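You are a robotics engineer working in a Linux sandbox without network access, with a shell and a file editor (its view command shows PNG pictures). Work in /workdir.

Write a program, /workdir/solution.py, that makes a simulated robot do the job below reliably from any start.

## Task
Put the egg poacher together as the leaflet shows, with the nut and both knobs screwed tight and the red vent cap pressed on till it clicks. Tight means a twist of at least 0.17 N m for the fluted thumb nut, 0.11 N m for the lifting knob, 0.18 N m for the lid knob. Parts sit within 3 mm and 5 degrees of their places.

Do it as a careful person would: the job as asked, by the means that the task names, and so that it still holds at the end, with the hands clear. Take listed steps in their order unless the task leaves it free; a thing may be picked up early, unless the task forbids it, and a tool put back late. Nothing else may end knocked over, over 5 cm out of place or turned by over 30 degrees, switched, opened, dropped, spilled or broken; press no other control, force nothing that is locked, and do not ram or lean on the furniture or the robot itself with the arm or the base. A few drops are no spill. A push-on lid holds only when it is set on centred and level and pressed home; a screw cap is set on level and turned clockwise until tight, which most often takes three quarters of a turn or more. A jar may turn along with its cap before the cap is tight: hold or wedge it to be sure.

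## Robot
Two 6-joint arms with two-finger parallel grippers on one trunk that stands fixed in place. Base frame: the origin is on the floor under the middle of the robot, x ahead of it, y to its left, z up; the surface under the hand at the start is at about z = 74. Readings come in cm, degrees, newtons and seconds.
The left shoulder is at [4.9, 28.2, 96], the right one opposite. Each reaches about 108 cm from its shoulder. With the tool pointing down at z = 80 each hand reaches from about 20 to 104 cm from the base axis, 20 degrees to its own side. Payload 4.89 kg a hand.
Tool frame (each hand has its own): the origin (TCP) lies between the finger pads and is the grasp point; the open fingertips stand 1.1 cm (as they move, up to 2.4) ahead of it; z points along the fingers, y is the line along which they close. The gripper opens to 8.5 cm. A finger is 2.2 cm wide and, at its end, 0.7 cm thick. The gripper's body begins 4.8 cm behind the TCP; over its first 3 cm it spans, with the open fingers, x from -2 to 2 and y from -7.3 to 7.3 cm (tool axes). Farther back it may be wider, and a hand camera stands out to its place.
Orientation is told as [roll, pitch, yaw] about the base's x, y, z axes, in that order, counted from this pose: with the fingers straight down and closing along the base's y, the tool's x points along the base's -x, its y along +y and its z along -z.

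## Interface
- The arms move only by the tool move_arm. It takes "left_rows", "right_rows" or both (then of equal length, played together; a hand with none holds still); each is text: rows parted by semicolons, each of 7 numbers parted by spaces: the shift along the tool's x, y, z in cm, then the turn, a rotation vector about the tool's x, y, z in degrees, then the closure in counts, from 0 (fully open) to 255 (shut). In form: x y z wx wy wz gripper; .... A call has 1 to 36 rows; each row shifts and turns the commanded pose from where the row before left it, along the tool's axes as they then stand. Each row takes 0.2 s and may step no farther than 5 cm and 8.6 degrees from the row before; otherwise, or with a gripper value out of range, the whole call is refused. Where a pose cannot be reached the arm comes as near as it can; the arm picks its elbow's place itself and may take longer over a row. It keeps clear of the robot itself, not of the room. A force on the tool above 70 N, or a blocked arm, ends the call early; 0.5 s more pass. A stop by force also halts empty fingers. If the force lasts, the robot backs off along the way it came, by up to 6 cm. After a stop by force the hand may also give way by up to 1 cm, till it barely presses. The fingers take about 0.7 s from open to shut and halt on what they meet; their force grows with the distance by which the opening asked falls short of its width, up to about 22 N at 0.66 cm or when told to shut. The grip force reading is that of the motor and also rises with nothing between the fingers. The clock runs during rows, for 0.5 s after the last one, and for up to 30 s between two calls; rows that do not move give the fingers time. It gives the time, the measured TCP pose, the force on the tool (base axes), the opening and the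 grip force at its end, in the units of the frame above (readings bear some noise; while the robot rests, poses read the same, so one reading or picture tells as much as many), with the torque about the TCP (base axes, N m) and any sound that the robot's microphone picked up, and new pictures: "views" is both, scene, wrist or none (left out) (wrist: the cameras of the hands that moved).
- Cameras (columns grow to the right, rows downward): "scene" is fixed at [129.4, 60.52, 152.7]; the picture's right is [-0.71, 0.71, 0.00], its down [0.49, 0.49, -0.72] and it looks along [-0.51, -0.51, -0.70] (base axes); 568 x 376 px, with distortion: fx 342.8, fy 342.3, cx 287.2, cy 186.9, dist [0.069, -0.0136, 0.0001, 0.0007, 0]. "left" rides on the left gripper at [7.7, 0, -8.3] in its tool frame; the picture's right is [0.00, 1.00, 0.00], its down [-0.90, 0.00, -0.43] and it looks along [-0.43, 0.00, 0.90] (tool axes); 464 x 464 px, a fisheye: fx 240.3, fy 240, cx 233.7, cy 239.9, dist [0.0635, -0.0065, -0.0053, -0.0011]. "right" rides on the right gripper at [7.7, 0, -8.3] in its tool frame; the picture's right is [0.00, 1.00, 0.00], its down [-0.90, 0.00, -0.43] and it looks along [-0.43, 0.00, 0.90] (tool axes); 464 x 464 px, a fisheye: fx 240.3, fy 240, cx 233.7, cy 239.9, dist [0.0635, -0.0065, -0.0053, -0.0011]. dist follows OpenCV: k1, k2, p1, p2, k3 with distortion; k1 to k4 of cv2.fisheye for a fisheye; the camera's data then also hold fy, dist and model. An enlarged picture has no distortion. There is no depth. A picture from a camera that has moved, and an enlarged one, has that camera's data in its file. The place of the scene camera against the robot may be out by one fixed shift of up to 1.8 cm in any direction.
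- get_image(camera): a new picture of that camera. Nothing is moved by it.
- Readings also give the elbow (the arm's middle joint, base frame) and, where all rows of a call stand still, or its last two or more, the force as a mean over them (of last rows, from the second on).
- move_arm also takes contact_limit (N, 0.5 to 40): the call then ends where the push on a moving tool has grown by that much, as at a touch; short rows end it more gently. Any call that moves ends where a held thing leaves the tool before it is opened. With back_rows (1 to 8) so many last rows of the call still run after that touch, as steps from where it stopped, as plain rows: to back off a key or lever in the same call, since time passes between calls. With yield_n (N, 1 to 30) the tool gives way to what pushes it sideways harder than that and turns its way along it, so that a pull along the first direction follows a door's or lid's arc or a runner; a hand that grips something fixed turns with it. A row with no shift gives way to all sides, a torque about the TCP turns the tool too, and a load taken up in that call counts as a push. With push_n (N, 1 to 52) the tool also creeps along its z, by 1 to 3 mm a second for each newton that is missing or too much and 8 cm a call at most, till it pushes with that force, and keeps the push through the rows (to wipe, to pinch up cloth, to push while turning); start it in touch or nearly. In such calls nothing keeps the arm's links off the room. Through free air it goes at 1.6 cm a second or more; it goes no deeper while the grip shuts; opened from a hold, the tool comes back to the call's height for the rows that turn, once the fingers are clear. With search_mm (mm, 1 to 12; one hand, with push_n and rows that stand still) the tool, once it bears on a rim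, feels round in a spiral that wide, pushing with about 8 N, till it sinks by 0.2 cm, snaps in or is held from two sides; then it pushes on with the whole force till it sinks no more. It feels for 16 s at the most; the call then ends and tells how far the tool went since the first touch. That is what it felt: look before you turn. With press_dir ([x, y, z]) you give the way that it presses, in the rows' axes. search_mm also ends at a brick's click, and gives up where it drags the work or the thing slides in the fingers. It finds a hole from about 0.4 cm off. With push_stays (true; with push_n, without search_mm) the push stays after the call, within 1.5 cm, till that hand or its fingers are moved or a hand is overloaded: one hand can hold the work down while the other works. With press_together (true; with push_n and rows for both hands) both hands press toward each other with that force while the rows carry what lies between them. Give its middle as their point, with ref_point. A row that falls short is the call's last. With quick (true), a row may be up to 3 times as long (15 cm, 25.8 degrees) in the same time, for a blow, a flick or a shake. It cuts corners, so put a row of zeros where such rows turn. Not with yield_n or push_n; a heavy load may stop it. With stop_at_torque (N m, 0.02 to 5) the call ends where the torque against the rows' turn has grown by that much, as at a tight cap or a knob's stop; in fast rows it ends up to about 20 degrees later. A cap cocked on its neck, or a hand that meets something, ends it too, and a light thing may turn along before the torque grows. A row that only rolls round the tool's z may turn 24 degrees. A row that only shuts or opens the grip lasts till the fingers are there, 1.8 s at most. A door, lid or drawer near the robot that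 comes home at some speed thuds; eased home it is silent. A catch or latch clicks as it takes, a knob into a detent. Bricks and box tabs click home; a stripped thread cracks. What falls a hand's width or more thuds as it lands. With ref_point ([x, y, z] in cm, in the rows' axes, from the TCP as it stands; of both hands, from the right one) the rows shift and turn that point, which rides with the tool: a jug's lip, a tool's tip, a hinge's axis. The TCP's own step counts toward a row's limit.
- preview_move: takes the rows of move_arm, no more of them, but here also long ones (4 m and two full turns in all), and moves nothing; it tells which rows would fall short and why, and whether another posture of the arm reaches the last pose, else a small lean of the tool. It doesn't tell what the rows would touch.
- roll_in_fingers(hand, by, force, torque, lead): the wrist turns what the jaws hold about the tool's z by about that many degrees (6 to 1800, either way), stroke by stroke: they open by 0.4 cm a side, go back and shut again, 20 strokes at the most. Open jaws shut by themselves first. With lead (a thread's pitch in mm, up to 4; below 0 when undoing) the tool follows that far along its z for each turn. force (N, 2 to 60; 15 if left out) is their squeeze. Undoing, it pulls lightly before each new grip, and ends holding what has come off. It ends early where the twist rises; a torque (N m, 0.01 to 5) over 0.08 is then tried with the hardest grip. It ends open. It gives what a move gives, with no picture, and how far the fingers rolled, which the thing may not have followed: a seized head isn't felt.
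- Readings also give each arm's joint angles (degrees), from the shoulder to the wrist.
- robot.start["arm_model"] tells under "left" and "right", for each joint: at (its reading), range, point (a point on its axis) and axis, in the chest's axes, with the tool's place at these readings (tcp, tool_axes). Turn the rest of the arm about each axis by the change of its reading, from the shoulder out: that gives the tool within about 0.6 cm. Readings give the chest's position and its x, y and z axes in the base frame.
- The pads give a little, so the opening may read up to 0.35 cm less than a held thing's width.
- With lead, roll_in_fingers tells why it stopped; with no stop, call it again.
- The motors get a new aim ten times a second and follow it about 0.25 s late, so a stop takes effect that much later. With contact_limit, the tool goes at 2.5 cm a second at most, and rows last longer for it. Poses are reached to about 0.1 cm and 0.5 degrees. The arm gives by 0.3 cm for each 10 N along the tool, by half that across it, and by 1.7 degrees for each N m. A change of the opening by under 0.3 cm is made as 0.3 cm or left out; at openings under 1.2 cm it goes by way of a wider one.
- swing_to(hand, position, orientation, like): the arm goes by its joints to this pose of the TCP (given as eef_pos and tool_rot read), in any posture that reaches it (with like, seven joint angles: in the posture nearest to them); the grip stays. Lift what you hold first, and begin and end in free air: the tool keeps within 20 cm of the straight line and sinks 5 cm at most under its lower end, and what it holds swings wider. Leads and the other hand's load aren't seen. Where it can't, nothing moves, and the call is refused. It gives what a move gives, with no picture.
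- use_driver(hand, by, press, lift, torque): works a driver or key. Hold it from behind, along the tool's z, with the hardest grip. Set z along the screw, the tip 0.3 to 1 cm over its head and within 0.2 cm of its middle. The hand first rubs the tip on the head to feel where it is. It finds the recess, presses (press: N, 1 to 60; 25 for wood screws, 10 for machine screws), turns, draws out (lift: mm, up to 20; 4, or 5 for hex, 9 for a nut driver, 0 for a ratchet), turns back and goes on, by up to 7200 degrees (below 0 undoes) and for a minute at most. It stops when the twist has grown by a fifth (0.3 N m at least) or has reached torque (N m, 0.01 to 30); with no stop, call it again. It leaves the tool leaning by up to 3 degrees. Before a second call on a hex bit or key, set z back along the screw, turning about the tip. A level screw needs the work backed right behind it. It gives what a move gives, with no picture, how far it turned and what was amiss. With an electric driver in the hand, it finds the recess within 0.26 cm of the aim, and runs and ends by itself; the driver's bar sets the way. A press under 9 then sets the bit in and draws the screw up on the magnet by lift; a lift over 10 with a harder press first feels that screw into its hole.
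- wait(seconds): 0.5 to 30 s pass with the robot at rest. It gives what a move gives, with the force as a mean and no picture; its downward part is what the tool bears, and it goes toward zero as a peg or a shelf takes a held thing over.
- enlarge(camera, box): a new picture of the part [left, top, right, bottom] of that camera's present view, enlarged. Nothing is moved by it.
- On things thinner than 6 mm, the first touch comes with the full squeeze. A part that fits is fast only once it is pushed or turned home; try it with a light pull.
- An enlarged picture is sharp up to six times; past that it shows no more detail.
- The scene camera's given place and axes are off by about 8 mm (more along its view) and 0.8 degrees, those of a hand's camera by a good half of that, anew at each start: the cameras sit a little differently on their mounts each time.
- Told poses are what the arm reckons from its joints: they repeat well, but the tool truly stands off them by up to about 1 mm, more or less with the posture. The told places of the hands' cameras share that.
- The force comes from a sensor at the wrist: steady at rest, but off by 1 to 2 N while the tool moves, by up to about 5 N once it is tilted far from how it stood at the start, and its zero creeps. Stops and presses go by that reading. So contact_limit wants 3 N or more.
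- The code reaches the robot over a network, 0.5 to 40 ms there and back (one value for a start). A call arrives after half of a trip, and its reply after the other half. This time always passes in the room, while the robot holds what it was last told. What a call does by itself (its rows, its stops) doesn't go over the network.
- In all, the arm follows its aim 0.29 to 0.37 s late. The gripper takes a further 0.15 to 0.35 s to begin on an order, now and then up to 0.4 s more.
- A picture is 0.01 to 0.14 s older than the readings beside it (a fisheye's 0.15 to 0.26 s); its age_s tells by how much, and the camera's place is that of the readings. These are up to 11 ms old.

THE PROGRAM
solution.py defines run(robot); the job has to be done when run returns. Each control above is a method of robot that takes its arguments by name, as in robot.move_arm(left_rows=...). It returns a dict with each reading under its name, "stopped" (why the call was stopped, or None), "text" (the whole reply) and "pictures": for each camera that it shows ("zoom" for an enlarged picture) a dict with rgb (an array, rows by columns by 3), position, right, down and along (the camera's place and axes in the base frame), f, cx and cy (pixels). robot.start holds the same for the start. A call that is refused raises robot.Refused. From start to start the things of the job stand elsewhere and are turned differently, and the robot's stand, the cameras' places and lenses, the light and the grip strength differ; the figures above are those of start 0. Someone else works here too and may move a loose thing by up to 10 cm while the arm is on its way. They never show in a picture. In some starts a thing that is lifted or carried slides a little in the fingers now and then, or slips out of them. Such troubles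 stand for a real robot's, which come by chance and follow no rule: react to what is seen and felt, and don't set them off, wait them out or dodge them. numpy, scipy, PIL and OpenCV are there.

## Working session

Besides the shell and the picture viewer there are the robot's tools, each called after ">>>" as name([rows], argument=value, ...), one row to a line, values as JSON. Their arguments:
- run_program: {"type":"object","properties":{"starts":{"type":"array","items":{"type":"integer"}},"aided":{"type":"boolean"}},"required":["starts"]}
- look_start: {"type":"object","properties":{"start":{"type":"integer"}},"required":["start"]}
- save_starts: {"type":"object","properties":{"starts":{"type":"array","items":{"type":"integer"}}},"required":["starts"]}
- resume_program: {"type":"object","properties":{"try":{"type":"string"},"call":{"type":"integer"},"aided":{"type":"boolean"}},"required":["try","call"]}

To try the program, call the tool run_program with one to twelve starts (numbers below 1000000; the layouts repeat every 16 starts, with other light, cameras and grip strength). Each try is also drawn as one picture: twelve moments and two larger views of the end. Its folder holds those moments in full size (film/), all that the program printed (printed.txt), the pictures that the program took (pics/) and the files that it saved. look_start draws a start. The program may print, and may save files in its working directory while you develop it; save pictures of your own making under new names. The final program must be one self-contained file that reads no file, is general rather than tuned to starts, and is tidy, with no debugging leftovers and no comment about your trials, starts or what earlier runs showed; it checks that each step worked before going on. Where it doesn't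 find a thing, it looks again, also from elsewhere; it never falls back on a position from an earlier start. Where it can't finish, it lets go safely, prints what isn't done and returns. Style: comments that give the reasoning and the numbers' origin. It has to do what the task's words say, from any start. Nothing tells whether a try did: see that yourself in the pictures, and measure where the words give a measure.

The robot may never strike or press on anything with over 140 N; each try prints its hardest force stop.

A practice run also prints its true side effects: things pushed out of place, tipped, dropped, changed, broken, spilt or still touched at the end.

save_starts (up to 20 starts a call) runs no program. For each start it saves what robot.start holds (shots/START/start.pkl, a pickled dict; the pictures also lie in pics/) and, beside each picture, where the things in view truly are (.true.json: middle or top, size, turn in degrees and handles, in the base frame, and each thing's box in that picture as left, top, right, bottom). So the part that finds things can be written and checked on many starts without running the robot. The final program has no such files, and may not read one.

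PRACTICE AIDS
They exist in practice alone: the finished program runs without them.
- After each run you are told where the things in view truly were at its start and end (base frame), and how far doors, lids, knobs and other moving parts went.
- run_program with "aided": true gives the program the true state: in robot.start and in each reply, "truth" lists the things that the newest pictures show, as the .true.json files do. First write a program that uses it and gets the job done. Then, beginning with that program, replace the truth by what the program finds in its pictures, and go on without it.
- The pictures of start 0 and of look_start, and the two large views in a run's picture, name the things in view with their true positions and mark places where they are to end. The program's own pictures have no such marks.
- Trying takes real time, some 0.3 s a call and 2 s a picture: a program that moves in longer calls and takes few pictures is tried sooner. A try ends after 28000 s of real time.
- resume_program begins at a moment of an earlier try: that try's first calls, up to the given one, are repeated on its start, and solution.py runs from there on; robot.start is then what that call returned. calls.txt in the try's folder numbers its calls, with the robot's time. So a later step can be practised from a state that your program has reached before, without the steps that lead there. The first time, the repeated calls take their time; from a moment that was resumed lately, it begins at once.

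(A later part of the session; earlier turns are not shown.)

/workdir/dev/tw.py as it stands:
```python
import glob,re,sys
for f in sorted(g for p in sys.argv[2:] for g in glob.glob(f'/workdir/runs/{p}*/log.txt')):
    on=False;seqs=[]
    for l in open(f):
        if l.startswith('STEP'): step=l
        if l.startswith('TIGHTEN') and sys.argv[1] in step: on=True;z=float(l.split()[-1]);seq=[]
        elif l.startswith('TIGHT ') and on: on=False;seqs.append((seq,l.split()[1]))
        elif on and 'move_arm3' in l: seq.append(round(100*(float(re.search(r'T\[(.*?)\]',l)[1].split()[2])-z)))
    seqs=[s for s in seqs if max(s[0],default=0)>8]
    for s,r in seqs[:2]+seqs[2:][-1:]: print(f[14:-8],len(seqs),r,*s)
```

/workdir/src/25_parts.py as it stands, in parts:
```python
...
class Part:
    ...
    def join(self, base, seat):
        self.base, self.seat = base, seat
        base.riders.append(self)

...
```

```bash
cd /workdir && cut -c1-170 runs/033_start61/printed.txt | sed 's/ndle.*//'
```

```text
still [65.62, 9.53, 83.4] [0.0, 0.2, 36.1] F [0.7, -0.6, -0.9] T 0.02 2.48 21.9 None  nut yaw -113.0 [65.6, 9.5, 81.4] 
3 [65.62, 9.53, 83.4] [0.0, 0.2, 33.2] F [0.3, -0.1, -0.6] T 0.07 2.48 22.1 None  nut yaw -115.0 [65.6, 9.5, 81.4] 
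3 [65.62, 9.53, 83.4] [0.0, 0.2, 30.1] F [1.2, 0.2, 0.0] T 0.09 2.48 22.2 None  nut yaw -119.0 [65.6, 9.5, 81.4] 
3 [65.62, 9.53, 83.4] [-0.1, 0.2, 27.3] F [1.1, -0.2, -0.8] T 0.09 2.48 21.6 None  nut yaw -121.0 [65.6, 9.5, 81.4] 
3 [65.62, 9.53, 83.4] [-0.1, 0.2, 24.3] F [0.9, -0.7, -0.8] T 0.13 2.48 21.8 None  nut yaw -124.0 [65.6, 9.5, 81.4] 
3 [65.63, 9.53, 83.4] [-0.1, 0.2, 21.4] F [1.1, -0.3, -0.2] T 0.19 2.48 21.8 None  nut yaw -126.0 [65.6, 9.5, 81.4] 
3 [65.63, 9.53, 83.4] [-0.1, 0.2, 18.4] F [0.9, -0.7, -0.3] T 0.19 2.48 21.3 None  nut yaw -128.0 [65.6, 9.5, 81.4] 
3 [65.63, 9.53, 83.39] [-0.1, 0.2, 15.6] F [0.7, 0.1, -0.1] T 0.18 2.48 21.8 None  nut yaw -128.0 [65.6, 9.5, 81.4] 
15 [65.64, 9.52, 83.39] [-0.2, 0.2, 0.3] F [0.7, 0.0, -0.2] T 0.18 2.48 21.8 None  nut yaw -128.0 [65.6, 9.5, 81.4] 
15 [65.65, 9.51, 83.39] [-0.3, 0.2, -14.7] F [1.2, -0.4, 0.0] T 0.18 2.48 22.1 None  nut yaw -128.0 [65.6, 9.5, 81.4] 
15 [65.64, 9.51, 83.39] [-0.4, 0.2, -29.7] F [0.9, -0.4, -0.3] T 0.14 2.44 22.0 None  nut yaw -128.0 [65.6, 9.5, 81.4] 
15 [65.63, 9.49, 83.38] [-0.1, 0.1, -44.6] F [1.1, -0.3, -0.4] T 0.13 2.48 21.5 None  nut yaw -128.0 [65.6, 9.5, 81.4] 
15 [65.63, 9.49, 83.38] [-0.2, 0.1, -59.5] F [0.4, -0.4, -0.3] T 0.16 2.48 22.0 None  nut yaw -129.0 [65.6, 9.5, 81.4] 
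15 [65.62, 9.48, 83.38] [-0.3, 0.0, -74.6] F [0.7, -0.2, -0.2] T 0.16 2.48 21.8 None  nut yaw -129.0 [65.6, 9.5, 81.4] 
15 [65.64, 9.54, 83.4] [-0.2, -0.4, -89.6] F [0.4, -0.2, -0.5] T 0.16 2.48 22.6 None  nut yaw -129.0 [65.6, 9.5, 81.4] 
15 [65.63, 9.54, 83.39] [0.1, 0.0, -104.6] F [-0.7, -0.2, -0.7] T 0.2 2.48 22.1 None  nut yaw -129.0 [65.6, 9.5, 81.4] 
24 [65.65, 9.56, 83.41] [0.2, 0.2, 96.4] F [0.9, -0.1, -0.7] T 0.12 2.44 22.0 None  nut yaw -129.0 [65.7, 9.5, 81.4] 
24 [65.67, 9.56, 83.41] [0.2, 0.3, 72.3] F [0.4, 0.3, -0.9] T 0.17 2.48 21.5 None  nut yaw -129.0 [65.7, 9.5, 81.4] 
24 [65.69, 9.55, 83.41] [0.1, 0.4, 48.1] F [0.7, -0.4, -0.8] T 0.15 2.48 21.7 None  nut yaw -129.0 [65.7, 9.5, 81.4] 
24 [65.71, 9.54, 83.4] [0.0, 0.4, 24.4] F [0.5, 0.2, 0.0] T 0.15 2.44 21.7 None  nut yaw -130.0 [65.7, 9.5, 81.4] 
24 [65.72, 9.52, 83.39] [-0.1, 0.4, 0.2] F [0.2, -0.1, 0.2] T 0.21 2.48 22.1 None  nut yaw -130.0 [65.7, 9.5, 81.4] 
24 [65.67, 9.52, 83.4] [-0.3, -0.1, -23.6] F [1.5, -1.2, -0.6] T 0.11 2.48 22.3 None  nut yaw -130.0 [65.7, 9.5, 81.4] 
24 [65.65, 9.55, 83.39] [-0.3, -0.1, -47.8] F [0.2, -0.1, -0.7] T 0.16 2.44 22.0 None  nut yaw -130.0 [65.7, 9.5, 81.4] 
24 [65.66, 9.54, 83.39] [-0.2, 0.0, -71.7] F [1.6, 0.0, -0.9] T 0.14 2.48 21.6 None  nut yaw -130.0 [65.7, 9.5, 81.4] 
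stop0.16 [65.66, 9.53, 83.4] [0.2, -0.2, 151.4] F [0.1, -0.3, -0.8] T -0.17 2.48 21.7 stopped in row 3 (left hand): the torque grew by the amount asked; the commanded pos
stop0.18 [65.67, 9.53, 83.4] [0.2, -0.2, 148.0] F [0.7, -0.5, -0.3] T -0.18 2.44 22.2 stopped in row 3 (left hand): the torque grew by the amount asked; the commanded pos
stop0.2 [65.67, 9.53, 83.4] [0.3, -0.2, 142.7] F [0.3, -0.4, -0.7] T -0.17 2.48 22.1 stopped in row 3 (left hand): the torque grew by the amount asked; the commanded pose
stop0.22 [65.68, 9.53, 83.4] [0.3, -0.2, 128.7] F [0.6, -0.1, -0.3] T -0.16 2.48 21.4 stopped in row 6 (left hand): the torque grew by the amount asked; the commanded pos
stop0.24 [65.68, 9.55, 83.39] [0.5, 0.0, 84.3] F [0.6, -0.1, -1.0] T 0.19 2.48 22.0 None  nut yaw -131.0 [65.7, 9.5, 81.4] 
roll 0.17 ['fingers rolled: 15.0', 'strokes: 2', 'stopped: the twist at the wrist rose to the torque asked for']  nut yaw -131.0 [65.7, 9.6, 81.4] 
roll 0.19 ['fingers rolled: 45.0', 'strokes: 2']  nut yaw -131.0 [65.7, 9.6, 81.4] 
roll 0.21 ['fingers rolled: 45.0', 'strokes: 1']  nut yaw -132.0 [65.7, 9.6, 81.4] 
undo [65.69, 9.6, 83.47] [0.2, 0.6, 54.7] F [0.1, 0.1, -0.9] T -0.17 2.48 21.3 None  nut yaw -131.0 [65.7, 9.6, 81.4] 
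undo [65.69, 9.6, 83.47] [0.2, 0.6, 57.8] F [0.3, 0.1, -0.9] T -0.19 2.44 21.8 None  nut yaw -131.0 [65.7, 9.6, 81.4] 
undo [65.69, 9.6, 83.47] [0.2, 0.5, 60.4] F [0.4, 0.0, -0.9] T -0.19 2.48 21.6 None  nut yaw -131.0 [65.7, 9.6, 81.4] 
undo [65.69, 9.59, 83.46] [0.3, 0.5, 63.4] F [0.5, 0.2, -0.5] T -0.2 2.48 21.6 None  nut yaw -131.0 [65.7, 9.6, 81.4] 
undo [65.69, 9.59, 83.46] [0.3, 0.5, 66.5] F [0.3, 0.1, -1.1] T -0.17 2.48 21.7 None  nut yaw -131.0 [65.7, 9.6, 81.4] 
undo [65.68, 9.59, 83.46] [0.3, 0.5, 69.8] F [0.6, 0.0, -0.8] T -0.16 2.48 21.7 None  nut yaw -131.0 [65.7, 9.6, 81.4] 
undo [65.68, 9.59, 83.46] [0.3, 0.5, 72.6] F [0.4, -0.5, -0.7] T -0.15 2.48 21.9 None  nut yaw -131.0 [65.7, 9.6, 81.4] 
undo [65.68, 9.58, 83.46] [0.3, 0.5, 75.6] F [0.4, -0.1, -0.2] T -0.15 2.44 21.5 None  nut yaw -131.0 [65.7, 9.6, 81.4] 
undo [65.68, 9.58, 83.46] [0.3, 0.5, 78.7] F [-0.1, 0.2, 0.0] T -0.15 2.48 20.8 None  nut yaw -131.0 [65.7, 9.6, 81.4] 
undo [65.68, 9.58, 83.46] [0.3, 0.5, 81.5] F [-0.1, -0.1, -0.8] T -0.19 2.48 22.1 None  nut yaw -131.0 [65.7, 9.6, 81.4] 
undo [65.68, 9.57, 83.46] [0.4, 0.5, 84.4] F [0.3, -0.2, -0.6] T -0.2 2.48 21.4 None  nut yaw -130.0 [65.7, 9.6, 81.4] 
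undo [65.68, 9.57, 83.46] [0.4, 0.5, 87.6] F [0.5, 0.0, -0.8] T -0.16 2.48 22.1 None  nut yaw -130.0 [65.7, 9.6, 81.4] 
undo [65.68, 9.57, 83.45] [0.4, 0.5, 90.4] F [1.2, -0.2, -0.6] T -0.17 2.48 22.0 None  nut yaw -130.0 [65.7, 9.6, 81.4] 
undo [65.68, 9.56, 83.45] [0.4, 0.5, 93.5] F [1.1, -0.1, -0.5] T -0.13 2.48 22.1 None  nut yaw -130.0 [65.7, 9.6, 81.4] 
redo [65.71, 9.61, 83.45] [0.4, 0.5, 91.4] F [-0.6, -0.5, -0.3] T 0.18 2.48 22.0 None  nut yaw -130.0 [65.7, 9.6, 81.4] 
redo [65.71, 9.61, 83.45] [0.4, 0.5, 88.3] F [0.7, -0.1, -1.0] T 0.18 2.48 22.2 None  nut yaw -130.0 [65.7, 9.6, 81.4] 
redo [65.72, 9.61, 83.45] [0.4, 0.5, 85.2] F [0.4, -0.2, -0.7] T 0.18 2.48 21.8 None  nut yaw -130.0 [65.7, 9.6, 81.4] 
redo [65.72, 9.61, 83.45] [0.4, 0.5, 82.4] F [0.2, 0.3, -0.6] T 0.13 2.48 22.0 None  nut yaw -131.0 [65.7, 9.6, 81.4] 
redo [65.72, 9.61, 83.45] [0.4, 0.5, 79.2] F [0.3, -0.2, -0.7] T 0.16 2.48 21.9 None  nut yaw -131.0 [65.7, 9.6, 81.4] 
redo [65.72, 9.62, 83.45] [0.5, 0.5, 76.4] F [0.7, 0.1, -0.3] T 0.15 2.44 21.2 None  nut yaw -131.0 [65.7, 9.6, 81.4] 
redo [65.73, 9.62, 83.45] [0.5, 0.5, 73.5] F [0.5, -0.5, -0.5] T 0.15 2.48 21.9 None  nut yaw -131.0 [65.7, 9.6, 81.4] 
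redo [65.73, 9.62, 83.45] [0.5, 0.6, 70.4] F [0.8, -0.1, -0.8] T 0.21 2.48 22.3 None  nut yaw -131.0 [65.7, 9.6, 81.4] 
redo [65.73, 9.62, 83.45] [0.4, 0.6, 67.3] F [0.9, -0.2, -0.7] T 0.17 2.48 21.8 None  nut yaw -131.0 [65.7, 9.6, 81.4] 
redo [65.74, 9.62, 83.45] [0.4, 0.6, 64.2] F [0.9, -0.2, -0.8] T 0.16 2.48 21.8 None  nut yaw -131.0 [65.7, 9.6, 81.4] 
redo [65.74, 9.62, 83.44] [0.4, 0.6, 61.2] F [0.4, 0.1, -0.7] T 0.15 2.48 21.5 None  nut yaw -131.0 [65.7, 9.6, 81.4] 
redo [65.74, 9.64, 83.43] [0.5, 0.6, 58.2] F [0.9, 0.4, -0.8] T 0.14 2.44 21.6 None  nut yaw -131.0 [65.7, 9.6, 81.4] 
redo [65.73, 9.64, 83.43] [0.0, 0.7, 55.5] F [0.4, -0.5, -0.6] T 0.17 2.48 21.9 None  nut yaw -131.0 [65.7, 9.6, 81.4] 
redo [65.73, 9.65, 83.43] [0.0, 0.7, 52.4] F [0.7, -0.1, -0.8] T 0.22 2.48 22.1 None  nut yaw -131.0 [65.7, 9.6, 81.4] 
```

```bash
cd /workdir && head -c 1200 runs/028_start61/calls.txt; ls runs/028_start61 | grep -v ^ov_ | head -30; python3 dev/tw.py nut 027 | cut -c1-200|head -40;  python3 dev/tw.py nut 026 | cut -c1-200|head -30; python3 dev/tw.py nut 025 | cut -c1-200|head -30; python3 dev/tw.py nut 024 | cut -c1-200|head -30; python3 dev/tw.py nut 023 | cut -c1-200|head -30
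```

```text
1 3.1 s move_arm
2 5.3 s move_arm
3 5.3 s get_image
4 5.5 s enlarge
5 6.2 s enlarge
6 7.1 s enlarge
7 8.4 s enlarge
8 9.1 s enlarge
9 9.4 s enlarge
10 10.1 s enlarge
11 10.9 s enlarge
12 11.7 s enlarge
13 12.4 s enlarge
14 12.6 s enlarge
15 12.8 s enlarge
16 13.1 s enlarge
17 13.4 s enlarge
18 16.8 s move_arm
19 16.8 s get_image
20 17.4 s enlarge
21 17.7 s enlarge
22 17.9 s enlarge
23 18.1 s enlarge
24 22.0 s move_arm
25 22.1 s get_image
26 22.8 s enlarge
27 23.0 s enlarge
28 26.7 s move_arm
29 26.8 s get_image
30 27.5 s enlarge
31 27.7 s enlarge
32 30.9 s move_arm
33 35.3 s move_arm
34 35.4 s get_image
35 35.6 s enlarge
36 36.8 s enlarge
37 37.0 s enlarge
38 40.5 s move_arm
39 40.5 s get_image
40 41.2 s enlarge
41 45.1 s move_arm
42 45.2 s get_image
43 45.9 s enlarge
44 49.6 s move_arm
45 49.7 s get_image
46 57.1 s move_arm
47 57.1 s enlarge
48 65.3 s move_arm
49 66.2 s move_arm
50 66.2 s enlarge
51 70.1 s move_arm
52 70.1 s enlarge
53 74.0 s move_arm
54 74.0 s enlarge
55 77.5 s move_arm
56 77.5 s enlarge
57 83.4 s move_arm
58 88.7 s move_arm
59 88.7 s enlarge
60 92.2 s move_arm
61 92.2 s enlarge
62 96.1 s move_arm
63 96.1 s enlarge
64 99.8 s move_arm
65 99.8 s enlarge
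66 103.3 s calls.txt
film
film.png
log.txt
pics
printed.txt
solution.py
state_103.pkl
state_1054.pkl
state_1063.pkl
state_1099.pkl
state_1103.pkl
state_1129.pkl
state_1134.pkl
state_1237.pkl
state_1256.pkl
state_1272.pkl
state_1277.pkl
state_1293.pkl
state_1298.pkl
state_1314.pkl
state_1319.pkl
state_1335.pkl
state_1340.pkl
state_1358.pkl
state_1360.pkl
state_1376.pkl
state_1379.pkl
state_1431.pkl
state_1434.pkl
027_start37 1 True -1 11 14 16 21 24
027_start50 1 True -5 16 7 14 28
027_start51 1 True -5 13 15 17 21 21 27
027_start52 1 True -6 12 17 18 19 23 21 26
027_start53 2 False -5 9 8 15 13 17 12 20 18 15 11 15 17 16
027_start53 2 True -2 6 7 8 11 17 18 18 27
027_start55 1 True 0 9 13 19 24
027_start56 6 False -4 11 12 16 18 14 20 19 15 14 19 16 20 18
027_start56 6 False -5 6 18 22 21 14 18 18 20 17 18 15 14 19
027_start56 6 True -6 19 18 18 20 22 23 21 18 17 20 19 26
027_start57 1 True -3 9 10 16 17 19 24
026_start37 1 True -5 8 16 12 14 16 15 20 19 14 12 13 14 18
026_start40 2 False -5 12 16 20 20 21 20 18 20 20 18 17 19 23
026_start40 2 True -5 4 15 20 21 21 22 21 14 21 19 15 20 14
026_start41 1 True -4 13 12 20 19 19 24
026_start44 4 False 3 6 13 17 14 16 22 19 18 19 14 14 15 20
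026_start44 4 False -7 16 17 20 22 19 21 18 18 14 20 20 20 19
026_start44 4 True -10 21 26
026_start45 2 False -7 16 16 19 19 20 22 20 18 17 18 17 18 19
026_start45 2 True -3 24
026_start46 1 True -7 13 10 17 23 23 31
026_start47 1 True -4 13 15 18 21 19 22 24
026_start49 1 True -7 12 14 19 20 25
025_start39 1 True -7 8 13 18 25
025_start41 1 True -4 12 17 20 20 25
025_start42 1 True -6 9 8 23 25
025_start48 1 True -9 15 21 18 24
025_start54 1 True -5 12 16 17 17 16 20 25
025_start59 1 True -11 20 24
```

```bash
cd /workdir && cat > solution.py <<'EOF'
import numpy as np
def run(robot):
    robot.move_arm(left_rows=';'.join(['0 0 0 0 0 0 255']*8),right_rows=';'.join(['0 0 0 0 0 0 255']*8))
    v=[robot.wait(seconds=0.5) for i in range(6)]
    print('grip',np.mean([r['left_grip_force'] for r in v]).round(1),np.mean([r['right_grip_force'] for r in v]).round(1))
EOF
```

```text
(no output)
```

>>> run_program(starts=[0,37,40,44,45,53,56,58,60,61,68,69])

```text
start 0: the program ran to its end; ended at 9 s after 7 calls; force stops 0; side effects: none; picture: runs/034_start0/film.png
truly, at the start (base frame, cm): poacher pan middle [79.6, 0.1, 77.5], turned 95.0 degrees; pan handle middle [99.6, 29.5, 74.8], turned 104.0 degrees; three-armed trivet middle [54.4, 38.7, 76.9], turned -8.0 degrees; cup plate middle [54.9, -39.3, 74.9], turned -82.0 degrees; poaching cup middle [63.6, -4.1, 76.4], turned -2.0 degrees; poaching cup middle [82.0, 24.0, 76.4], turned -59.0 degrees; poaching cup middle [75.7, 37.6, 76.4], turned 1.0 degrees; poaching cup middle [91.2, 49.1, 76.4], turned -158.0 degrees; poacher lid middle [97.4, -27.1, 77.4], turned -101.0 degrees; finger guard middle [68.6, -19.4, 74.6], turned -118.0 degrees; fluted thumb nut middle [73.6, 17.3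, 75.2], turned 156.0 degrees; lifting knob middle [100.4, 10.5, 75.2], turned -27.0 degrees; lid knob middle [81.4, -26.5, 75.5], turned -168.0 degrees; vent cap middle [71.9, 24.3, 74.8], turned 58.0 degrees; leaflet middle [49.1, -1.0, 87.3], turned 90.0 degrees
truly, at the end (base frame, cm): poacher pan middle [79.6, 0.1, 77.5], turned 95.0 degrees; pan handle middle [99.6, 29.5, 74.8], turned 104.0 degrees; three-armed trivet middle [54.4, 38.7, 76.9], turned -8.0 degrees; cup plate middle [54.9, -39.3, 74.9], turned -82.0 degrees; poaching cup middle [63.6, -4.1, 76.4], turned -2.0 degrees; poaching cup middle [82.0, 24.0, 76.4], turned -59.0 degrees; poaching cup middle [75.7, 37.6, 76.4], turned 1.0 degrees; poaching cup middle [91.2, 49.1, 76.4], turned -158.0 degrees; poacher lid middle [97.4, -27.1, 77.4], turned -101.0 degrees; finger guard middle [68.6, -19.4, 74.6], turned -118.0 degrees; fluted thumb nut middle [73.6, 17.3, 75.2], turned 156.0 degrees; lifting knob middle [100.4, 10.5, 75.2], turned -27.0 degrees; lid knob middle [81.4, -26.5, 75.5], turned -168.0 degrees; vent cap middle [71.9, 24.3, 74.8], turned 58.0 degrees; leaflet middle [49.1, -1.0, 87.3], turned 90.0 degrees
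grip 17.8 17.7

start 37: the program ran to its end; ended at 9 s after 7 calls; force stops 0; side effects: none; picture: runs/034_start37/film.png
truly, at the start (base frame, cm): poacher pan middle [79.0, 2.8, 77.5], turned 90.0 degrees; pan handle middle [90.4, 13.4, 74.8], turned 95.0 degrees; three-armed trivet middle [52.8, 40.3, 76.9], turned 168.0 degrees; cup plate middle [52.8, -33.7, 74.9], turned 90.0 degrees; poaching cup middle [66.4, 18.2, 76.4], turned 168.0 degrees; poaching cup middle [81.8, 21.8, 76.4], turned 8.0 degrees; poaching cup middle [79.6, 49.9, 76.4], turned -145.0 degrees; poaching cup middle [100.4, 29.3, 76.4], turned 51.0 degrees; poacher lid middle [86.5, -25.7, 77.4], turned -30.0 degrees; finger guard middle [64.4, -15.2, 74.6], turned 85.0 degrees; fluted thumb nut middle [101.1, 44.1, 75.2], turned -48.0 degrees; lifting knob middle [84.1, 33.9, 75.2], turned -161.0 degrees; lid knob middle [78.0, -47.1, 75.5], turned 80.0 degrees; vent cap middle [64.7, 4.2, 74.8], turned -38.0 degrees; leaflet middle [49.1, 4.0, 87.3], turned 90.0 degrees
truly, at the end (base frame, cm): poacher pan middle [79.0, 2.8, 77.5], turned 90.0 degrees; pan handle middle [90.4, 13.4, 74.8], turned 95.0 degrees; three-armed trivet middle [52.8, 40.3, 76.9], turned 168.0 degrees; cup plate middle [52.8, -33.7, 74.9], turned 90.0 degrees; poaching cup middle [66.4, 18.2, 76.4], turned 168.0 degrees; poaching cup middle [81.8, 21.8, 76.4], turned 8.0 degrees; poaching cup middle [79.6, 49.9, 76.4], turned -145.0 degrees; poaching cup middle [100.4, 29.3, 76.4], turned 51.0 degrees; poacher lid middle [86.5, -25.7, 77.4], turned -30.0 degrees; finger guard middle [64.4, -15.2, 74.6], turned 85.0 degrees; fluted thumb nut middle [101.1, 44.1, 75.2],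 turned -48.0 degrees; lifting knob middle [84.1, 33.9, 75.2], turned -161.0 degrees; lid knob middle [78.0, -47.1, 75.5], turned 80.0 degrees; vent cap middle [64.7, 4.2, 74.8], turned -38.0 degrees; leaflet middle [49.1, 4.0, 87.3], turned 90.0 degrees
grip 19.3 21.9

start 40: the program ran to its end; ended at 10 s after 7 calls; force stops 0; side effects: none; picture: runs/034_start40/film.png
truly, at the start (base frame, cm): poacher pan middle [56.3, 18.0, 77.5], turned 87.0 degrees; pan handle middle [62.9, 57.8, 74.8], turned -4.0 degrees; three-armed trivet middle [39.4, 55.8, 76.9], turned -156.0 degrees; cup plate middle [40.4, -17.1, 74.9], turned -113.0 degrees; poaching cup middle [65.3, 36.8, 76.4], turned 77.0 degrees; poaching cup middle [63.9, 48.0, 76.4], turned 130.0 degrees; poaching cup middle [87.5, 22.9, 76.4], turned 175.0 degrees; poaching cup middle [72.3, 68.9, 76.4], turned 103.0 degrees; poacher lid middle [73.2, -8.7, 77.4], turned -165.0 degrees; finger guard middle [49.4, -1.1, 74.6], turned 88.0 degrees; fluted thumb nut middle [77.4, 41.0, 75.2], turned -164.0 degrees; lifting knob middle [49.4, 36.3, 75.2], turned -72.0 degrees; lid knob middle [61.5, -25.2, 75.5], turned 74.0 degrees; vent cap middle [74.6, 12.3, 74.8], turned 149.0 degrees; leaflet middle [30.9, 20.8, 87.3], turned 90.0 degrees
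truly, at the end (base frame, cm): poacher pan middle [56.3, 18.0, 77.5], turned 87.0 degrees; pan handle middle [62.9, 57.8, 74.8], turned -4.0 degrees; three-armed trivet middle [39.4, 55.8, 76.9], turned -156.0 degrees; cup plate middle [40.4, -17.1, 74.9], turned -113.0 degrees; poaching cup middle [65.3, 36.8, 76.4], turned 77.0 degrees; poaching cup middle [63.9, 48.0, 76.4], turned 130.0 degrees; poaching cup middle [87.5, 22.9, 76.4], turned 175.0 degrees; poaching cup middle [72.3, 68.9, 76.4], turned 103.0 degrees; poacher lid middle [73.2, -8.7, 77.4], turned -165.0 degrees; finger guard middle [49.4, -1.1, 74.6], turned 88.0 degrees; fluted thumb nut middle [77.4, 41.0, 75.2], turned -164.0 degrees; lifting knob middle [49.4, 36.3, 75.2], turned -72.0 degrees; lid knob middle [61.5, -25.2, 75.5], turned 74.0 degrees; vent cap middle [74.6, 12.3, 74.8], turned 149.0 degrees; leaflet middle [30.9, 20.8, 87.3], turned 90.0 degrees
grip 20.9 21.0

start 44: the program ran to its end; ended at 10 s after 7 calls; force stops 0; side effects: none; picture: runs/034_start44/film.png
truly, at the start (base frame, cm): poacher pan middle [74.0, -2.2, 77.5], turned 90.0 degrees; pan handle middle [89.4, 17.2, 74.8], turned -167.0 degrees; three-armed trivet middle [53.1, 47.3, 76.9], turned -12.0 degrees; cup plate middle [55.9, -47.6, 74.9], turned 61.0 degrees; poaching cup middle [60.7, 9.5, 76.4], turned 150.0 degrees; poaching cup middle [51.9, 29.4, 76.4], turned 105.0 degrees; poaching cup middle [69.3, 33.3, 76.4], turned 171.0 degrees; poaching cup middle [79.0, 47.5, 76.4], turned 42.0 degrees; poacher lid middle [92.3, -28.6, 77.4], turned -173.0 degrees; finger guard middle [70.0, -24.5, 74.6], turned 109.0 degrees; fluted thumb nut middle [71.3, 15.6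, 75.2], turned 142.0 degrees; lifting knob middle [89.2, 26.3, 75.2], turned -25.0 degrees; lid knob middle [83.7, -46.2, 75.5], turned -49.0 degrees; vent cap middle [94.8, -9.3, 74.8], turned 104.0 degrees; leaflet middle [44.1, -1.0, 87.3], turned 90.0 degrees
truly, at the end (base frame, cm): poacher pan middle [74.0, -2.2, 77.5], turned 90.0 degrees; pan handle middle [89.4, 17.2, 74.8], turned -167.0 degrees; three-armed trivet middle [53.1, 47.3, 76.9], turned -12.0 degrees; cup plate middle [55.9, -47.6, 74.9], turned 61.0 degrees; poaching cup middle [60.7, 9.5, 76.4], turned 150.0 degrees; poaching cup middle [51.9, 29.4, 76.4], turned 105.0 degrees; poaching cup middle [69.3, 33.3, 76.4], turned 171.0 degrees; poaching cup middle [79.0, 47.5, 76.4], turned 42.0 degrees; poacher lid middle [92.3, -28.6, 77.4], turned -173.0 degrees; finger guard middle [70.0, -24.5, 74.6], turned 109.0 degrees; fluted thumb nut middle [71.3, 15.6, 75.2], turned 142.0 degrees; lifting knob middle [89.2, 26.3, 75.2], turned -25.0 degrees; lid knob middle [83.7, -46.2, 75.5], turned -49.0 degrees; vent cap middle [94.8, -9.3, 74.8], turned 104.0 degrees; leaflet middle [44.1, -1.0, 87.3], turned 90.0 degrees
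grip 18.7 19.2

start 45: the program ran to its end; ended at 9 s after 7 calls; force stops 0; side effects: none; picture: runs/034_start45/film.png
truly, at the start (base frame, cm): poacher pan middle [65.0, -1.3, 77.5], turned 86.0 degrees; pan handle middle [95.8, 19.2, 74.8], turned 3.0 degrees; three-armed trivet middle [54.9, 39.7, 76.9], turned 90.0 degrees; cup plate middle [44.0, -38.7, 74.9], turned 83.0 degrees; poaching cup middle [81.9, 7.2, 76.4], turned -112.0 degrees; poaching cup middle [63.3, 20.7, 76.4], turned -8.0 degrees; poaching cup middle [75.3, 20.1, 76.4], turned -150.0 degrees; poaching cup middle [64.0, 53.6, 76.4], turned 15.0 degrees; poacher lid middle [72.5, -29.5, 77.4], turned -30.0 degrees; finger guard middle [58.9, -23.8, 74.6], turned 72.0 degrees; fluted thumb nut middle [81.0, 34.5, 75.2], turned -113.0 degrees; lifting knob middle [73.9, 31.8, 75.2], turned -169.0 degrees; lid knob middle [70.4, -51.1, 75.5], turned -177.0 degrees; vent cap middle [53.9, 16.3, 74.8], turned 44.0 degrees; leaflet middle [40.6, -1.3, 87.3], turned 92.0 degrees
truly, at the end (base frame, cm): poacher pan middle [65.0, -1.3, 77.5], turned 86.0 degrees; pan handle middle [95.8, 19.2, 74.8], turned 3.0 degrees; three-armed trivet middle [54.9, 39.7, 76.9], turned 90.0 degrees; cup plate middle [44.0, -38.7, 74.9], turned 83.0 degrees; poaching cup middle [81.9, 7.2, 76.4], turned -112.0 degrees; poaching cup middle [63.3, 20.7, 76.4], turned -8.0 degrees; poaching cup middle [75.3, 20.1, 76.4], turned -150.0 degrees; poaching cup middle [64.0, 53.6, 76.4], turned 15.0 degrees; poacher lid middle [72.5, -29.5, 77.4], turned -30.0 degrees; finger guard middle [58.9, -23.8, 74.6], turned 72.0 degrees; fluted thumb nut middle [81.0, 34.5, 75.2],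 turned -113.0 degrees; lifting knob middle [73.9, 31.8, 75.2], turned -169.0 degrees; lid knob middle [70.4, -51.1, 75.5], turned -177.0 degrees; vent cap middle [53.9, 16.3, 74.8], turned 44.0 degrees; leaflet middle [40.6, -1.3, 87.3], turned 92.0 degrees
grip 17.8 13.0

start 53: the program ran to its end; ended at 10 s after 7 calls; force stops 0; side effects: none; picture: runs/034_start53/film.png
truly, at the start (base frame, cm): poacher pan middle [79.0, 2.8, 77.5], turned 90.0 degrees; pan handle middle [90.4, 13.4, 74.8], turned 95.0 degrees; three-armed trivet middle [52.8, 40.3, 76.9], turned 168.0 degrees; cup plate middle [52.8, -33.6, 74.9], turned 90.0 degrees; poaching cup middle [66.4, 18.2, 76.4], turned 168.0 degrees; poaching cup middle [81.8, 21.9, 76.4], turned 8.0 degrees; poaching cup middle [79.6, 49.9, 76.4], turned -145.0 degrees; poaching cup middle [100.4, 29.3, 76.4], turned 51.0 degrees; poacher lid middle [86.5, -25.7, 77.4], turned -30.0 degrees; finger guard middle [64.4, -15.2, 74.6], turned 85.0 degrees; fluted thumb nut middle [101.0, 44.1, 75.2], turned -48.0 degrees; lifting knob middle [84.0, 34.0, 75.2], turned -161.0 degrees; lid knob middle [78.0, -47.0, 75.5], turned 80.0 degrees; vent cap middle [64.7, 4.3, 74.8], turned -38.0 degrees; leaflet middle [49.1, 4.0, 87.3], turned 90.0 degrees
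truly, at the end (base frame, cm): poacher pan middle [79.0, 2.8, 77.5], turned 90.0 degrees; pan handle middle [90.4, 13.4, 74.8], turned 95.0 degrees; three-armed trivet middle [52.8, 40.3, 76.9], turned 168.0 degrees; cup plate middle [52.8, -33.6, 74.9], turned 90.0 degrees; poaching cup middle [66.4, 18.2, 76.4], turned 168.0 degrees; poaching cup middle [81.8, 21.9, 76.4], turned 8.0 degrees; poaching cup middle [79.6, 49.9, 76.4], turned -145.0 degrees; poaching cup middle [100.4, 29.3, 76.4], turned 51.0 degrees; poacher lid middle [86.5, -25.7, 77.4], turned -30.0 degrees; finger guard middle [64.4, -15.2, 74.6], turned 85.0 degrees; fluted thumb nut middle [101.0, 44.1, 75.2], turned -48.0 degrees; lifting knob middle [84.0, 34.0, 75.2], turned -161.0 degrees; lid knob middle [78.0, -47.0, 75.5], turned 80.0 degrees; vent cap middle [64.7, 4.3, 74.8], turned -38.0 degrees; leaflet middle [49.1, 4.0, 87.3], turned 90.0 degrees
grip 20.2 20.9

start 56: the program ran to its end; ended at 10 s after 7 calls; force stops 0; side effects: none; picture: runs/034_start56/film.png
truly, at the start (base frame, cm): poacher pan middle [56.3, 18.0, 77.5], turned 87.0 degrees; pan handle middle [62.9, 57.8, 74.8], turned -4.0 degrees; three-armed trivet middle [39.4, 55.8, 76.9], turned -156.0 degrees; cup plate middle [40.4, -17.1, 74.9], turned -113.0 degrees; poaching cup middle [65.3, 36.8, 76.4], turned 77.0 degrees; poaching cup middle [63.9, 48.0, 76.4], turned 130.0 degrees; poaching cup middle [87.5, 22.9, 76.4], turned 175.0 degrees; poaching cup middle [72.3, 68.9, 76.4], turned 103.0 degrees; poacher lid middle [73.2, -8.7, 77.4], turned -165.0 degrees; finger guard middle [49.4, -1.1, 74.6], turned 88.0 degrees; fluted thumb nut middle [77.4, 41.0, 75.2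], turned -164.0 degrees; lifting knob middle [49.4, 36.3, 75.2], turned -72.0 degrees; lid knob middle [61.5, -25.2, 75.5], turned 74.0 degrees; vent cap middle [74.6, 12.3, 74.8], turned 149.0 degrees; leaflet middle [30.9, 20.8, 87.3], turned 90.0 degrees
truly, at the end (base frame, cm): poacher pan middle [56.3, 18.0, 77.5], turned 87.0 degrees; pan handle middle [62.9, 57.8, 74.8], turned -4.0 degrees; three-armed trivet middle [39.4, 55.8, 76.9], turned -156.0 degrees; cup plate middle [40.4, -17.1, 74.9], turned -113.0 degrees; poaching cup middle [65.3, 36.8, 76.4], turned 77.0 degrees; poaching cup middle [63.9, 48.0, 76.4], turned 130.0 degrees; poaching cup middle [87.5, 22.9, 76.4], turned 175.0 degrees; poaching cup middle [72.3, 68.9, 76.4], turned 103.0 degrees; poacher lid middle [73.2, -8.7, 77.4], turned -165.0 degrees; finger guard middle [49.4, -1.1, 74.6], turned 88.0 degrees; fluted thumb nut middle [77.4, 41.0, 75.2], turned -164.0 degrees; lifting knob middle [49.4, 36.3, 75.2], turned -72.0 degrees; lid knob middle [61.5, -25.2, 75.5], turned 74.0 degrees; vent cap middle [74.6, 12.3, 74.8], turned 149.0 degrees; leaflet middle [30.9, 20.8, 87.3], turned 90.0 degrees
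grip 17.2 17.9

start 58: the program ran to its end; ended at 9 s after 7 calls; force stops 0; side effects: none; picture: runs/034_start58/film.png
truly, at the start (base frame, cm): poacher pan middle [75.4, 2.2, 77.5], turned 86.0 degrees; pan handle middle [82.3, 28.0, 74.8], turned 88.0 degrees; three-armed trivet middle [55.5, 49.5, 76.9], turned 25.0 degrees; cup plate middle [57.8, -33.0, 74.9], turned 88.0 degrees; poaching cup middle [61.5, 11.4, 76.4], turned 165.0 degrees; poaching cup middle [101.4, 21.4, 76.4], turned 67.0 degrees; poaching cup middle [47.0, 33.3, 76.4], turned -28.0 degrees; poaching cup middle [62.8, 31.5, 76.4], turned 92.0 degrees; poacher lid middle [88.4, -25.2, 77.4], turned 167.0 degrees; finger guard middle [95.6, 0.1, 74.6], turned -89.0 degrees; fluted thumb nut middle [74.2, 32.6, 75.2], turned 108.0 degrees; lifting knob middle [91.5, 18.6, 75.2], turned 132.0 degrees; lid knob middle [70.8, -34.2, 75.5], turned 93.0 degrees; vent cap middle [74.8, 23.3, 74.8], turned -15.0 degrees; leaflet middle [44.1, 4.0, 87.3], turned 90.0 degrees
truly, at the end (base frame, cm): poacher pan middle [75.4, 2.2, 77.5], turned 86.0 degrees; pan handle middle [82.3, 28.0, 74.8], turned 88.0 degrees; three-armed trivet middle [55.5, 49.5, 76.9], turned 25.0 degrees; cup plate middle [57.8, -33.0, 74.9], turned 88.0 degrees; poaching cup middle [61.5, 11.4, 76.4], turned 165.0 degrees; poaching cup middle [101.4, 21.4, 76.4], turned 67.0 degrees; poaching cup middle [47.0, 33.3, 76.4], turned -28.0 degrees; poaching cup middle [62.8, 31.5, 76.4], turned 92.0 degrees; poacher lid middle [88.4, -25.2, 77.4], turned 167.0 degrees; finger guard middle [95.6, 0.1, 74.6], turned -89.0 degrees; fluted thumb nut middle [74.2, 32.6, 75.2], turned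 108.0 degrees; lifting knob middle [91.5, 18.6, 75.2], turned 132.0 degrees; lid knob middle [70.8, -34.2, 75.5], turned 93.0 degrees; vent cap middle [74.8, 23.3, 74.8], turned -15.0 degrees; leaflet middle [44.1, 4.0, 87.3], turned 90.0 degrees
grip 16.7 23.5

start 60: the program ran to its end; ended at 9 s after 7 calls; force stops 0; side effects: none; picture: runs/034_start60/film.png
truly, at the start (base frame, cm): poacher pan middle [74.0, -2.2, 77.5], turned 90.0 degrees; pan handle middle [89.4, 17.2, 74.8], turned -167.0 degrees; three-armed trivet middle [53.1, 47.3, 76.9], turned -12.0 degrees; cup plate middle [55.9, -47.6, 74.9], turned 62.0 degrees; poaching cup middle [60.7, 9.5, 76.4], turned 150.0 degrees; poaching cup middle [51.9, 29.4, 76.4], turned 105.0 degrees; poaching cup middle [69.3, 33.4, 76.4], turned 171.0 degrees; poaching cup middle [79.0, 47.5, 76.4], turned 42.0 degrees; poacher lid middle [92.4, -28.6, 77.4], turned -173.0 degrees; finger guard middle [70.0, -24.5, 74.6], turned 109.0 degrees; fluted thumb nut middle [71.3, 15.6, 75.2], turned 142.0 degrees; lifting knob middle [89.2, 26.3, 75.2], turned -25.0 degrees; lid knob middle [83.8, -46.2, 75.5], turned -49.0 degrees; vent cap middle [94.8, -9.3, 74.8], turned 104.0 degrees; leaflet middle [44.1, -1.0, 87.3], turned 90.0 degrees
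truly, at the end (base frame, cm): poacher pan middle [74.0, -2.2, 77.5], turned 90.0 degrees; pan handle middle [89.4, 17.2, 74.8], turned -167.0 degrees; three-armed trivet middle [53.1, 47.3, 76.9], turned -12.0 degrees; cup plate middle [55.9, -47.6, 74.9], turned 62.0 degrees; poaching cup middle [60.7, 9.5, 76.4], turned 150.0 degrees; poaching cup middle [51.9, 29.4, 76.4], turned 105.0 degrees; poaching cup middle [69.3, 33.4, 76.4], turned 171.0 degrees; poaching cup middle [79.0, 47.5, 76.4], turned 42.0 degrees; poacher lid middle [92.4, -28.6, 77.4], turned -173.0 degrees; finger guard middle [70.0, -24.5, 74.6], turned 109.0 degrees; fluted thumb nut middle [71.3, 15.6, 75.2], turned 142.0 degrees; lifting knob middle [89.2, 26.3, 75.2], turned -25.0 degrees; lid knob middle [83.8, -46.2, 75.5], turned -49.0 degrees; vent cap middle [94.8, -9.3, 74.8], turned 104.0 degrees; leaflet middle [44.1, -1.0, 87.3], turned 90.0 degrees
grip 25.0 22.5

start 61: the program ran to its end; ended at 9 s after 7 calls; force stops 0; side effects: none; picture: runs/034_start61/film.png
truly, at the start (base frame, cm): poacher pan middle [65.0, -1.3, 77.5], turned 86.0 degrees; pan handle middle [95.8, 19.2, 74.8], turned 3.0 degrees; three-armed trivet middle [54.9, 39.8, 76.9], turned 90.0 degrees; cup plate middle [44.0, -38.7, 74.9], turned 83.0 degrees; poaching cup middle [81.9, 7.3, 76.4], turned -112.0 degrees; poaching cup middle [63.3, 20.7, 76.4], turned -8.0 degrees; poaching cup middle [75.3, 20.1, 76.4], turned -150.0 degrees; poaching cup middle [64.0, 53.6, 76.4], turned 15.0 degrees; poacher lid middle [72.5, -29.5, 77.4], turned -30.0 degrees; finger guard middle [58.9, -23.7, 74.6], turned 72.0 degrees; fluted thumb nut middle [81.0, 34.5, 75.2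], turned -113.0 degrees; lifting knob middle [73.9, 31.8, 75.2], turned -169.0 degrees; lid knob middle [70.4, -51.1, 75.5], turned -177.0 degrees; vent cap middle [53.9, 16.3, 74.8], turned 44.0 degrees; leaflet middle [40.6, -1.3, 87.3], turned 92.0 degrees
truly, at the end (base frame, cm): poacher pan middle [65.0, -1.3, 77.5], turned 86.0 degrees; pan handle middle [95.8, 19.2, 74.8], turned 3.0 degrees; three-armed trivet middle [54.9, 39.8, 76.9], turned 90.0 degrees; cup plate middle [44.0, -38.7, 74.9], turned 83.0 degrees; poaching cup middle [81.9, 7.3, 76.4], turned -112.0 degrees; poaching cup middle [63.3, 20.7, 76.4], turned -8.0 degrees; poaching cup middle [75.3, 20.1, 76.4], turned -150.0 degrees; poaching cup middle [64.0, 53.6, 76.4], turned 15.0 degrees; poacher lid middle [72.5, -29.5, 77.4], turned -30.0 degrees; finger guard middle [58.9, -23.7, 74.6], turned 72.0 degrees; fluted thumb nut middle [81.0, 34.5, 75.2], turned -113.0 degrees; lifting knob middle [73.9, 31.8, 75.2], turned -169.0 degrees; lid knob middle [70.4, -51.1, 75.5], turned -177.0 degrees; vent cap middle [53.9, 16.3, 74.8], turned 44.0 degrees; leaflet middle [40.6, -1.3, 87.3], turned 92.0 degrees
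grip 13.2 17.4

start 68: the program ran to its end; ended at 9 s after 7 calls; force stops 0; side effects: none; picture: runs/034_start68/film.png
truly, at the start (base frame, cm): poacher pan middle [69.0, 7.8, 77.5], turned 90.0 degrees; pan handle middle [80.1, 32.7, 74.8], turned 71.0 degrees; three-armed trivet middle [44.6, 50.2, 76.9], turned 155.0 degrees; cup plate middle [42.7, -29.6, 74.9], turned -124.0 degrees; poaching cup middle [58.8, 26.3, 76.4], turned 134.0 degrees; poaching cup middle [69.1, 25.6, 76.4], turned 92.0 degrees; poaching cup middle [60.8, 41.1, 76.4], turned -98.0 degrees; poaching cup middle [74.4, 49.0, 76.4], turned 25.0 degrees; poacher lid middle [72.5, -19.5, 77.4], turned -30.0 degrees; finger guard middle [62.7, -10.5, 74.6], turned 63.0 degrees; fluted thumb nut middle [88.2, 9.7, 75.2], turned 10.0 degrees; lifting knob middle [66.6, 54.1, 75.2], turned 76.0 degrees; lid knob middle [69.6, -37.5, 75.5], turned -137.0 degrees; vent cap middle [88.5, 0.3, 74.8], turned -129.0 degrees; leaflet middle [40.8, 7.3, 87.3], turned 90.0 degrees
truly, at the end (base frame, cm): poacher pan middle [69.0, 7.8, 77.5], turned 90.0 degrees; pan handle middle [80.1, 32.7, 74.8], turned 71.0 degrees; three-armed trivet middle [44.6, 50.2, 76.9], turned 155.0 degrees; cup plate middle [42.7, -29.6, 74.9], turned -124.0 degrees; poaching cup middle [58.8, 26.3, 76.4], turned 134.0 degrees; poaching cup middle [69.1, 25.6, 76.4], turned 92.0 degrees; poaching cup middle [60.8, 41.1, 76.4], turned -98.0 degrees; poaching cup middle [74.4, 49.0, 76.4], turned 25.0 degrees; poacher lid middle [72.5, -19.5, 77.4], turned -30.0 degrees; finger guard middle [62.7, -10.5, 74.6], turned 63.0 degrees; fluted thumb nut middle [88.2, 9.7, 75.2], turned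 10.0 degrees; lifting knob middle [66.6, 54.1, 75.2], turned 76.0 degrees; lid knob middle [69.6, -37.5, 75.5], turned -137.0 degrees; vent cap middle [88.5, 0.3, 74.8], turned -129.0 degrees; leaflet middle [40.8, 7.3, 87.3], turned 90.0 degrees
grip 19.5 17.8

start 69: the program ran to its end; ended at 9 s after 7 calls; force stops 0; side effects: none; picture: runs/034_start69/film.png
truly, at the start (base frame, cm): poacher pan middle [79.0, 2.8, 77.5], turned 90.0 degrees; pan handle middle [90.4, 13.4, 74.8], turned 95.0 degrees; three-armed trivet middle [52.8, 40.3, 76.9], turned 168.0 degrees; cup plate middle [52.8, -33.6, 74.9], turned 90.0 degrees; poaching cup middle [66.4, 18.2, 76.4], turned 168.0 degrees; poaching cup middle [81.8, 21.9, 76.4], turned 8.0 degrees; poaching cup middle [79.6, 49.9, 76.4], turned -145.0 degrees; poaching cup middle [100.4, 29.3, 76.4], turned 51.0 degrees; poacher lid middle [86.5, -25.7, 77.4], turned -30.0 degrees; finger guard middle [64.4, -15.2, 74.6], turned 85.0 degrees; fluted thumb nut middle [101.0, 44.1, 75.2], turned -48.0 degrees; lifting knob middle [84.0, 34.0, 75.2], turned -161.0 degrees; lid knob middle [78.0, -47.0, 75.5], turned 80.0 degrees; vent cap middle [64.7, 4.3, 74.8], turned -38.0 degrees; leaflet middle [49.1, 4.0, 87.3], turned 90.0 degrees
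truly, at the end (base frame, cm): poacher pan middle [79.0, 2.8, 77.5], turned 90.0 degrees; pan handle middle [90.4, 13.4, 74.8], turned 95.0 degrees; three-armed trivet middle [52.8, 40.3, 76.9], turned 168.0 degrees; cup plate middle [52.8, -33.6, 74.9], turned 90.0 degrees; poaching cup middle [66.4, 18.2, 76.4], turned 168.0 degrees; poaching cup middle [81.8, 21.9, 76.4], turned 8.0 degrees; poaching cup middle [79.6, 49.9, 76.4], turned -145.0 degrees; poaching cup middle [100.4, 29.3, 76.4], turned 51.0 degrees; poacher lid middle [86.5, -25.7, 77.4], turned -30.0 degrees; finger guard middle [64.4, -15.2, 74.6], turned 85.0 degrees; fluted thumb nut middle [101.0, 44.1, 75.2], turned -48.0 degrees; lifting knob middle [84.0, 34.0, 75.2], turned -161.0 degrees; lid knob middle [78.0, -47.0, 75.5], turned 80.0 degrees; vent cap middle [64.7, 4.3, 74.8], turned -38.0 degrees; leaflet middle [49.1, 4.0, 87.3], turned 90.0 degrees
grip 17.1 18.0
```

```bash
cd /workdir && cat > solution.py <<'EOF'
import numpy as np
def truth(r):
    t={x['name']:x for x in r.get('truth',[])}
    return ' '.join(f"{n[-4:]} yaw {t[n]['yaw']} {t[n]['centre']}" for n in ('fluted thumb nut',) if n in t)
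def run(robot):
    def mv(tag,rows,**k):
        r=robot.move_arm(left_rows=';'.join(rows),**k)
        print(tag,r['left_eef_pos'],r['left_tool_rot'],'F',r['left_contact_force'],'T',r['left_wrist_torque'][2],r['left_opening'],r['left_grip_force'],r['stopped'],truth(robot.get_image(camera='left')))
    def back(a,shut=5):
        robot.move_arm(left_rows=';'.join(['0 0 0 0 0 0 135']*4+[f'0 0 0 0 0 -22.5 135']*a+['0 0 0 0 0 0 135']+['0 0 0 0 0 0 255']*shut))
    mv('ramp',['0 0 0 0 0 3 255']*10)
    for i in range(3):
        back(6,0)
        mv('shut on the roll',['0 0 0 0 0 15 135']*2+['0 0 0 0 0 15 255']*7)
    for i in range(3):
        back(9,0)
        mv('shut on the fast roll',['0 0 0 0 0 22.5 135']*2+['0 0 0 0 0 22.5 255']*7)
    for i in range(3):
        back(9)
        mv('plain',['0 0 0 0 0 22.5 255']*9)
EOF
```

```text
(no output)
```

>>> resume_program(try="028_start61", call=162, aided=true)

```text
start 61: the program ran to its end; ended at 390 s after 29 calls; force stops 0; side effects: po nut is still touched; picture: runs/035_start61/film.png
truly, at the start (base frame, cm): poacher pan middle [65.0, -1.3, 77.5], turned 86.0 degrees; pan handle middle [95.8, 19.2, 74.8], turned 3.0 degrees; three-armed trivet middle [54.9, 39.8, 76.9], turned 90.0 degrees; cup plate middle [44.0, -38.7, 74.9], turned 83.0 degrees; poaching cup middle [81.9, 7.3, 76.4], turned -112.0 degrees; poaching cup middle [63.3, 20.7, 76.4], turned -8.0 degrees; poaching cup middle [75.3, 20.1, 76.4], turned -150.0 degrees; poaching cup middle [64.0, 53.6, 76.4], turned 15.0 degrees; poacher lid middle [72.5, -29.5, 77.4], turned -30.0 degrees; finger guard middle [58.9, -23.7, 74.6], turned 72.0 degrees; fluted thumb nut middle [81.0, 34.5, 75.2], turned -113.0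 degrees; lifting knob middle [73.9, 31.8, 75.2], turned -169.0 degrees; lid knob middle [70.4, -51.1, 75.5], turned -177.0 degrees; vent cap middle [53.9, 16.3, 74.8], turned 44.0 degrees; leaflet middle [40.6, -1.3, 87.3], turned 92.0 degrees
truly, at the end (base frame, cm): poacher pan middle [64.9, -1.2, 77.5], turned 86.0 degrees; pan handle middle [66.0, 14.8, 79.4], turned 86.0 degrees; three-armed trivet middle [54.9, 39.8, 76.9], turned 90.0 degrees; cup plate middle [44.0, -38.7, 74.9], turned 83.0 degrees; poaching cup middle [81.9, 7.3, 76.4], turned -112.0 degrees; poaching cup middle [49.9, 28.0, 76.4], turned -8.0 degrees; poaching cup middle [75.3, 20.1, 76.4], turned -150.0 degrees; poaching cup middle [64.0, 53.6, 76.4], turned 15.0 degrees; poacher lid middle [72.5, -29.5, 77.4], turned -30.0 degrees; finger guard middle [58.9, -23.7, 74.6], turned 72.0 degrees; fluted thumb nut middle [65.7, 9.6, 81.4], turned -132.0 degrees; lifting knob middle [73.9, 31.8, 75.2], turned -169.0 degrees; lid knob middle [70.4, -51.1, 75.5], turned -177.0 degrees; vent cap middle [53.9, 16.3, 74.8], turned 44.0 degrees; leaflet middle [40.6, -1.3, 87.3], turned 92.0 degrees
ramp [65.63, 9.52, 83.39] [-0.2, 0.2, 6.5] F [0.7, -0.2, -0.2] T 0.17 2.44 21.7 None  nut yaw -128.0 [65.6, 9.5, 81.4]
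shut on the roll [65.62, 9.52, 83.4] [-0.3, 0.2, 6.3] F [0.8, -0.2, -0.5] T 0.15 2.44 21.6 None  nut yaw -128.0 [65.6, 9.5, 81.4]
shut on the roll [65.67, 9.52, 83.4] [0.0, 0.4, 6.4] F [0.6, 0.1, -0.3] T 0.15 2.44 22.0 None  nut yaw -129.0 [65.6, 9.5, 81.4]
shut on the roll [65.67, 9.52, 83.4] [0.0, 0.3, 6.2] F [0.8, 0.0, -0.2] T 0.12 2.44 21.6 None  nut yaw -129.0 [65.7, 9.5, 81.4]
shut on the fast roll [65.63, 9.61, 83.46] [-0.3, -0.1, -44.1] F [-1.3, -2.4, -0.4] T 0.09 2.48 21.5 None  nut yaw -131.0 [65.7, 9.5, 81.4]
shut on the fast roll [65.65, 9.6, 83.47] [-0.6, 0.0, -43.9] F [-1.5, -2.7, -0.7] T 0.14 2.48 21.6 None  nut yaw -131.0 [65.7, 9.5, 81.4]
shut on the fast roll [65.7, 9.56, 83.46] [-0.4, 0.0, -44.0] F [0.6, -0.5, -0.1] T 0.08 2.48 21.6 None  nut yaw -131.0 [65.7, 9.6, 81.4]
plain [65.7, 9.58, 83.46] [-0.4, 0.1, -43.9] F [1.6, -0.1, -1.0] T 0.11 2.48 21.9 None  nut yaw -131.0 [65.7, 9.6, 81.4]
plain [65.65, 9.65, 83.47] [-0.5, -0.2, -44.0] F [-0.1, 0.9, -0.7] T 0.14 2.48 21.7 None  nut yaw -132.0 [65.7, 9.6, 81.4]
plain [65.68, 9.62, 83.47] [-0.3, 0.1, -43.8] F [-0.1, 0.7, -0.6] T 0.14 2.48 21.4 None  nut yaw -132.0 [65.7, 9.6, 81.4]
```

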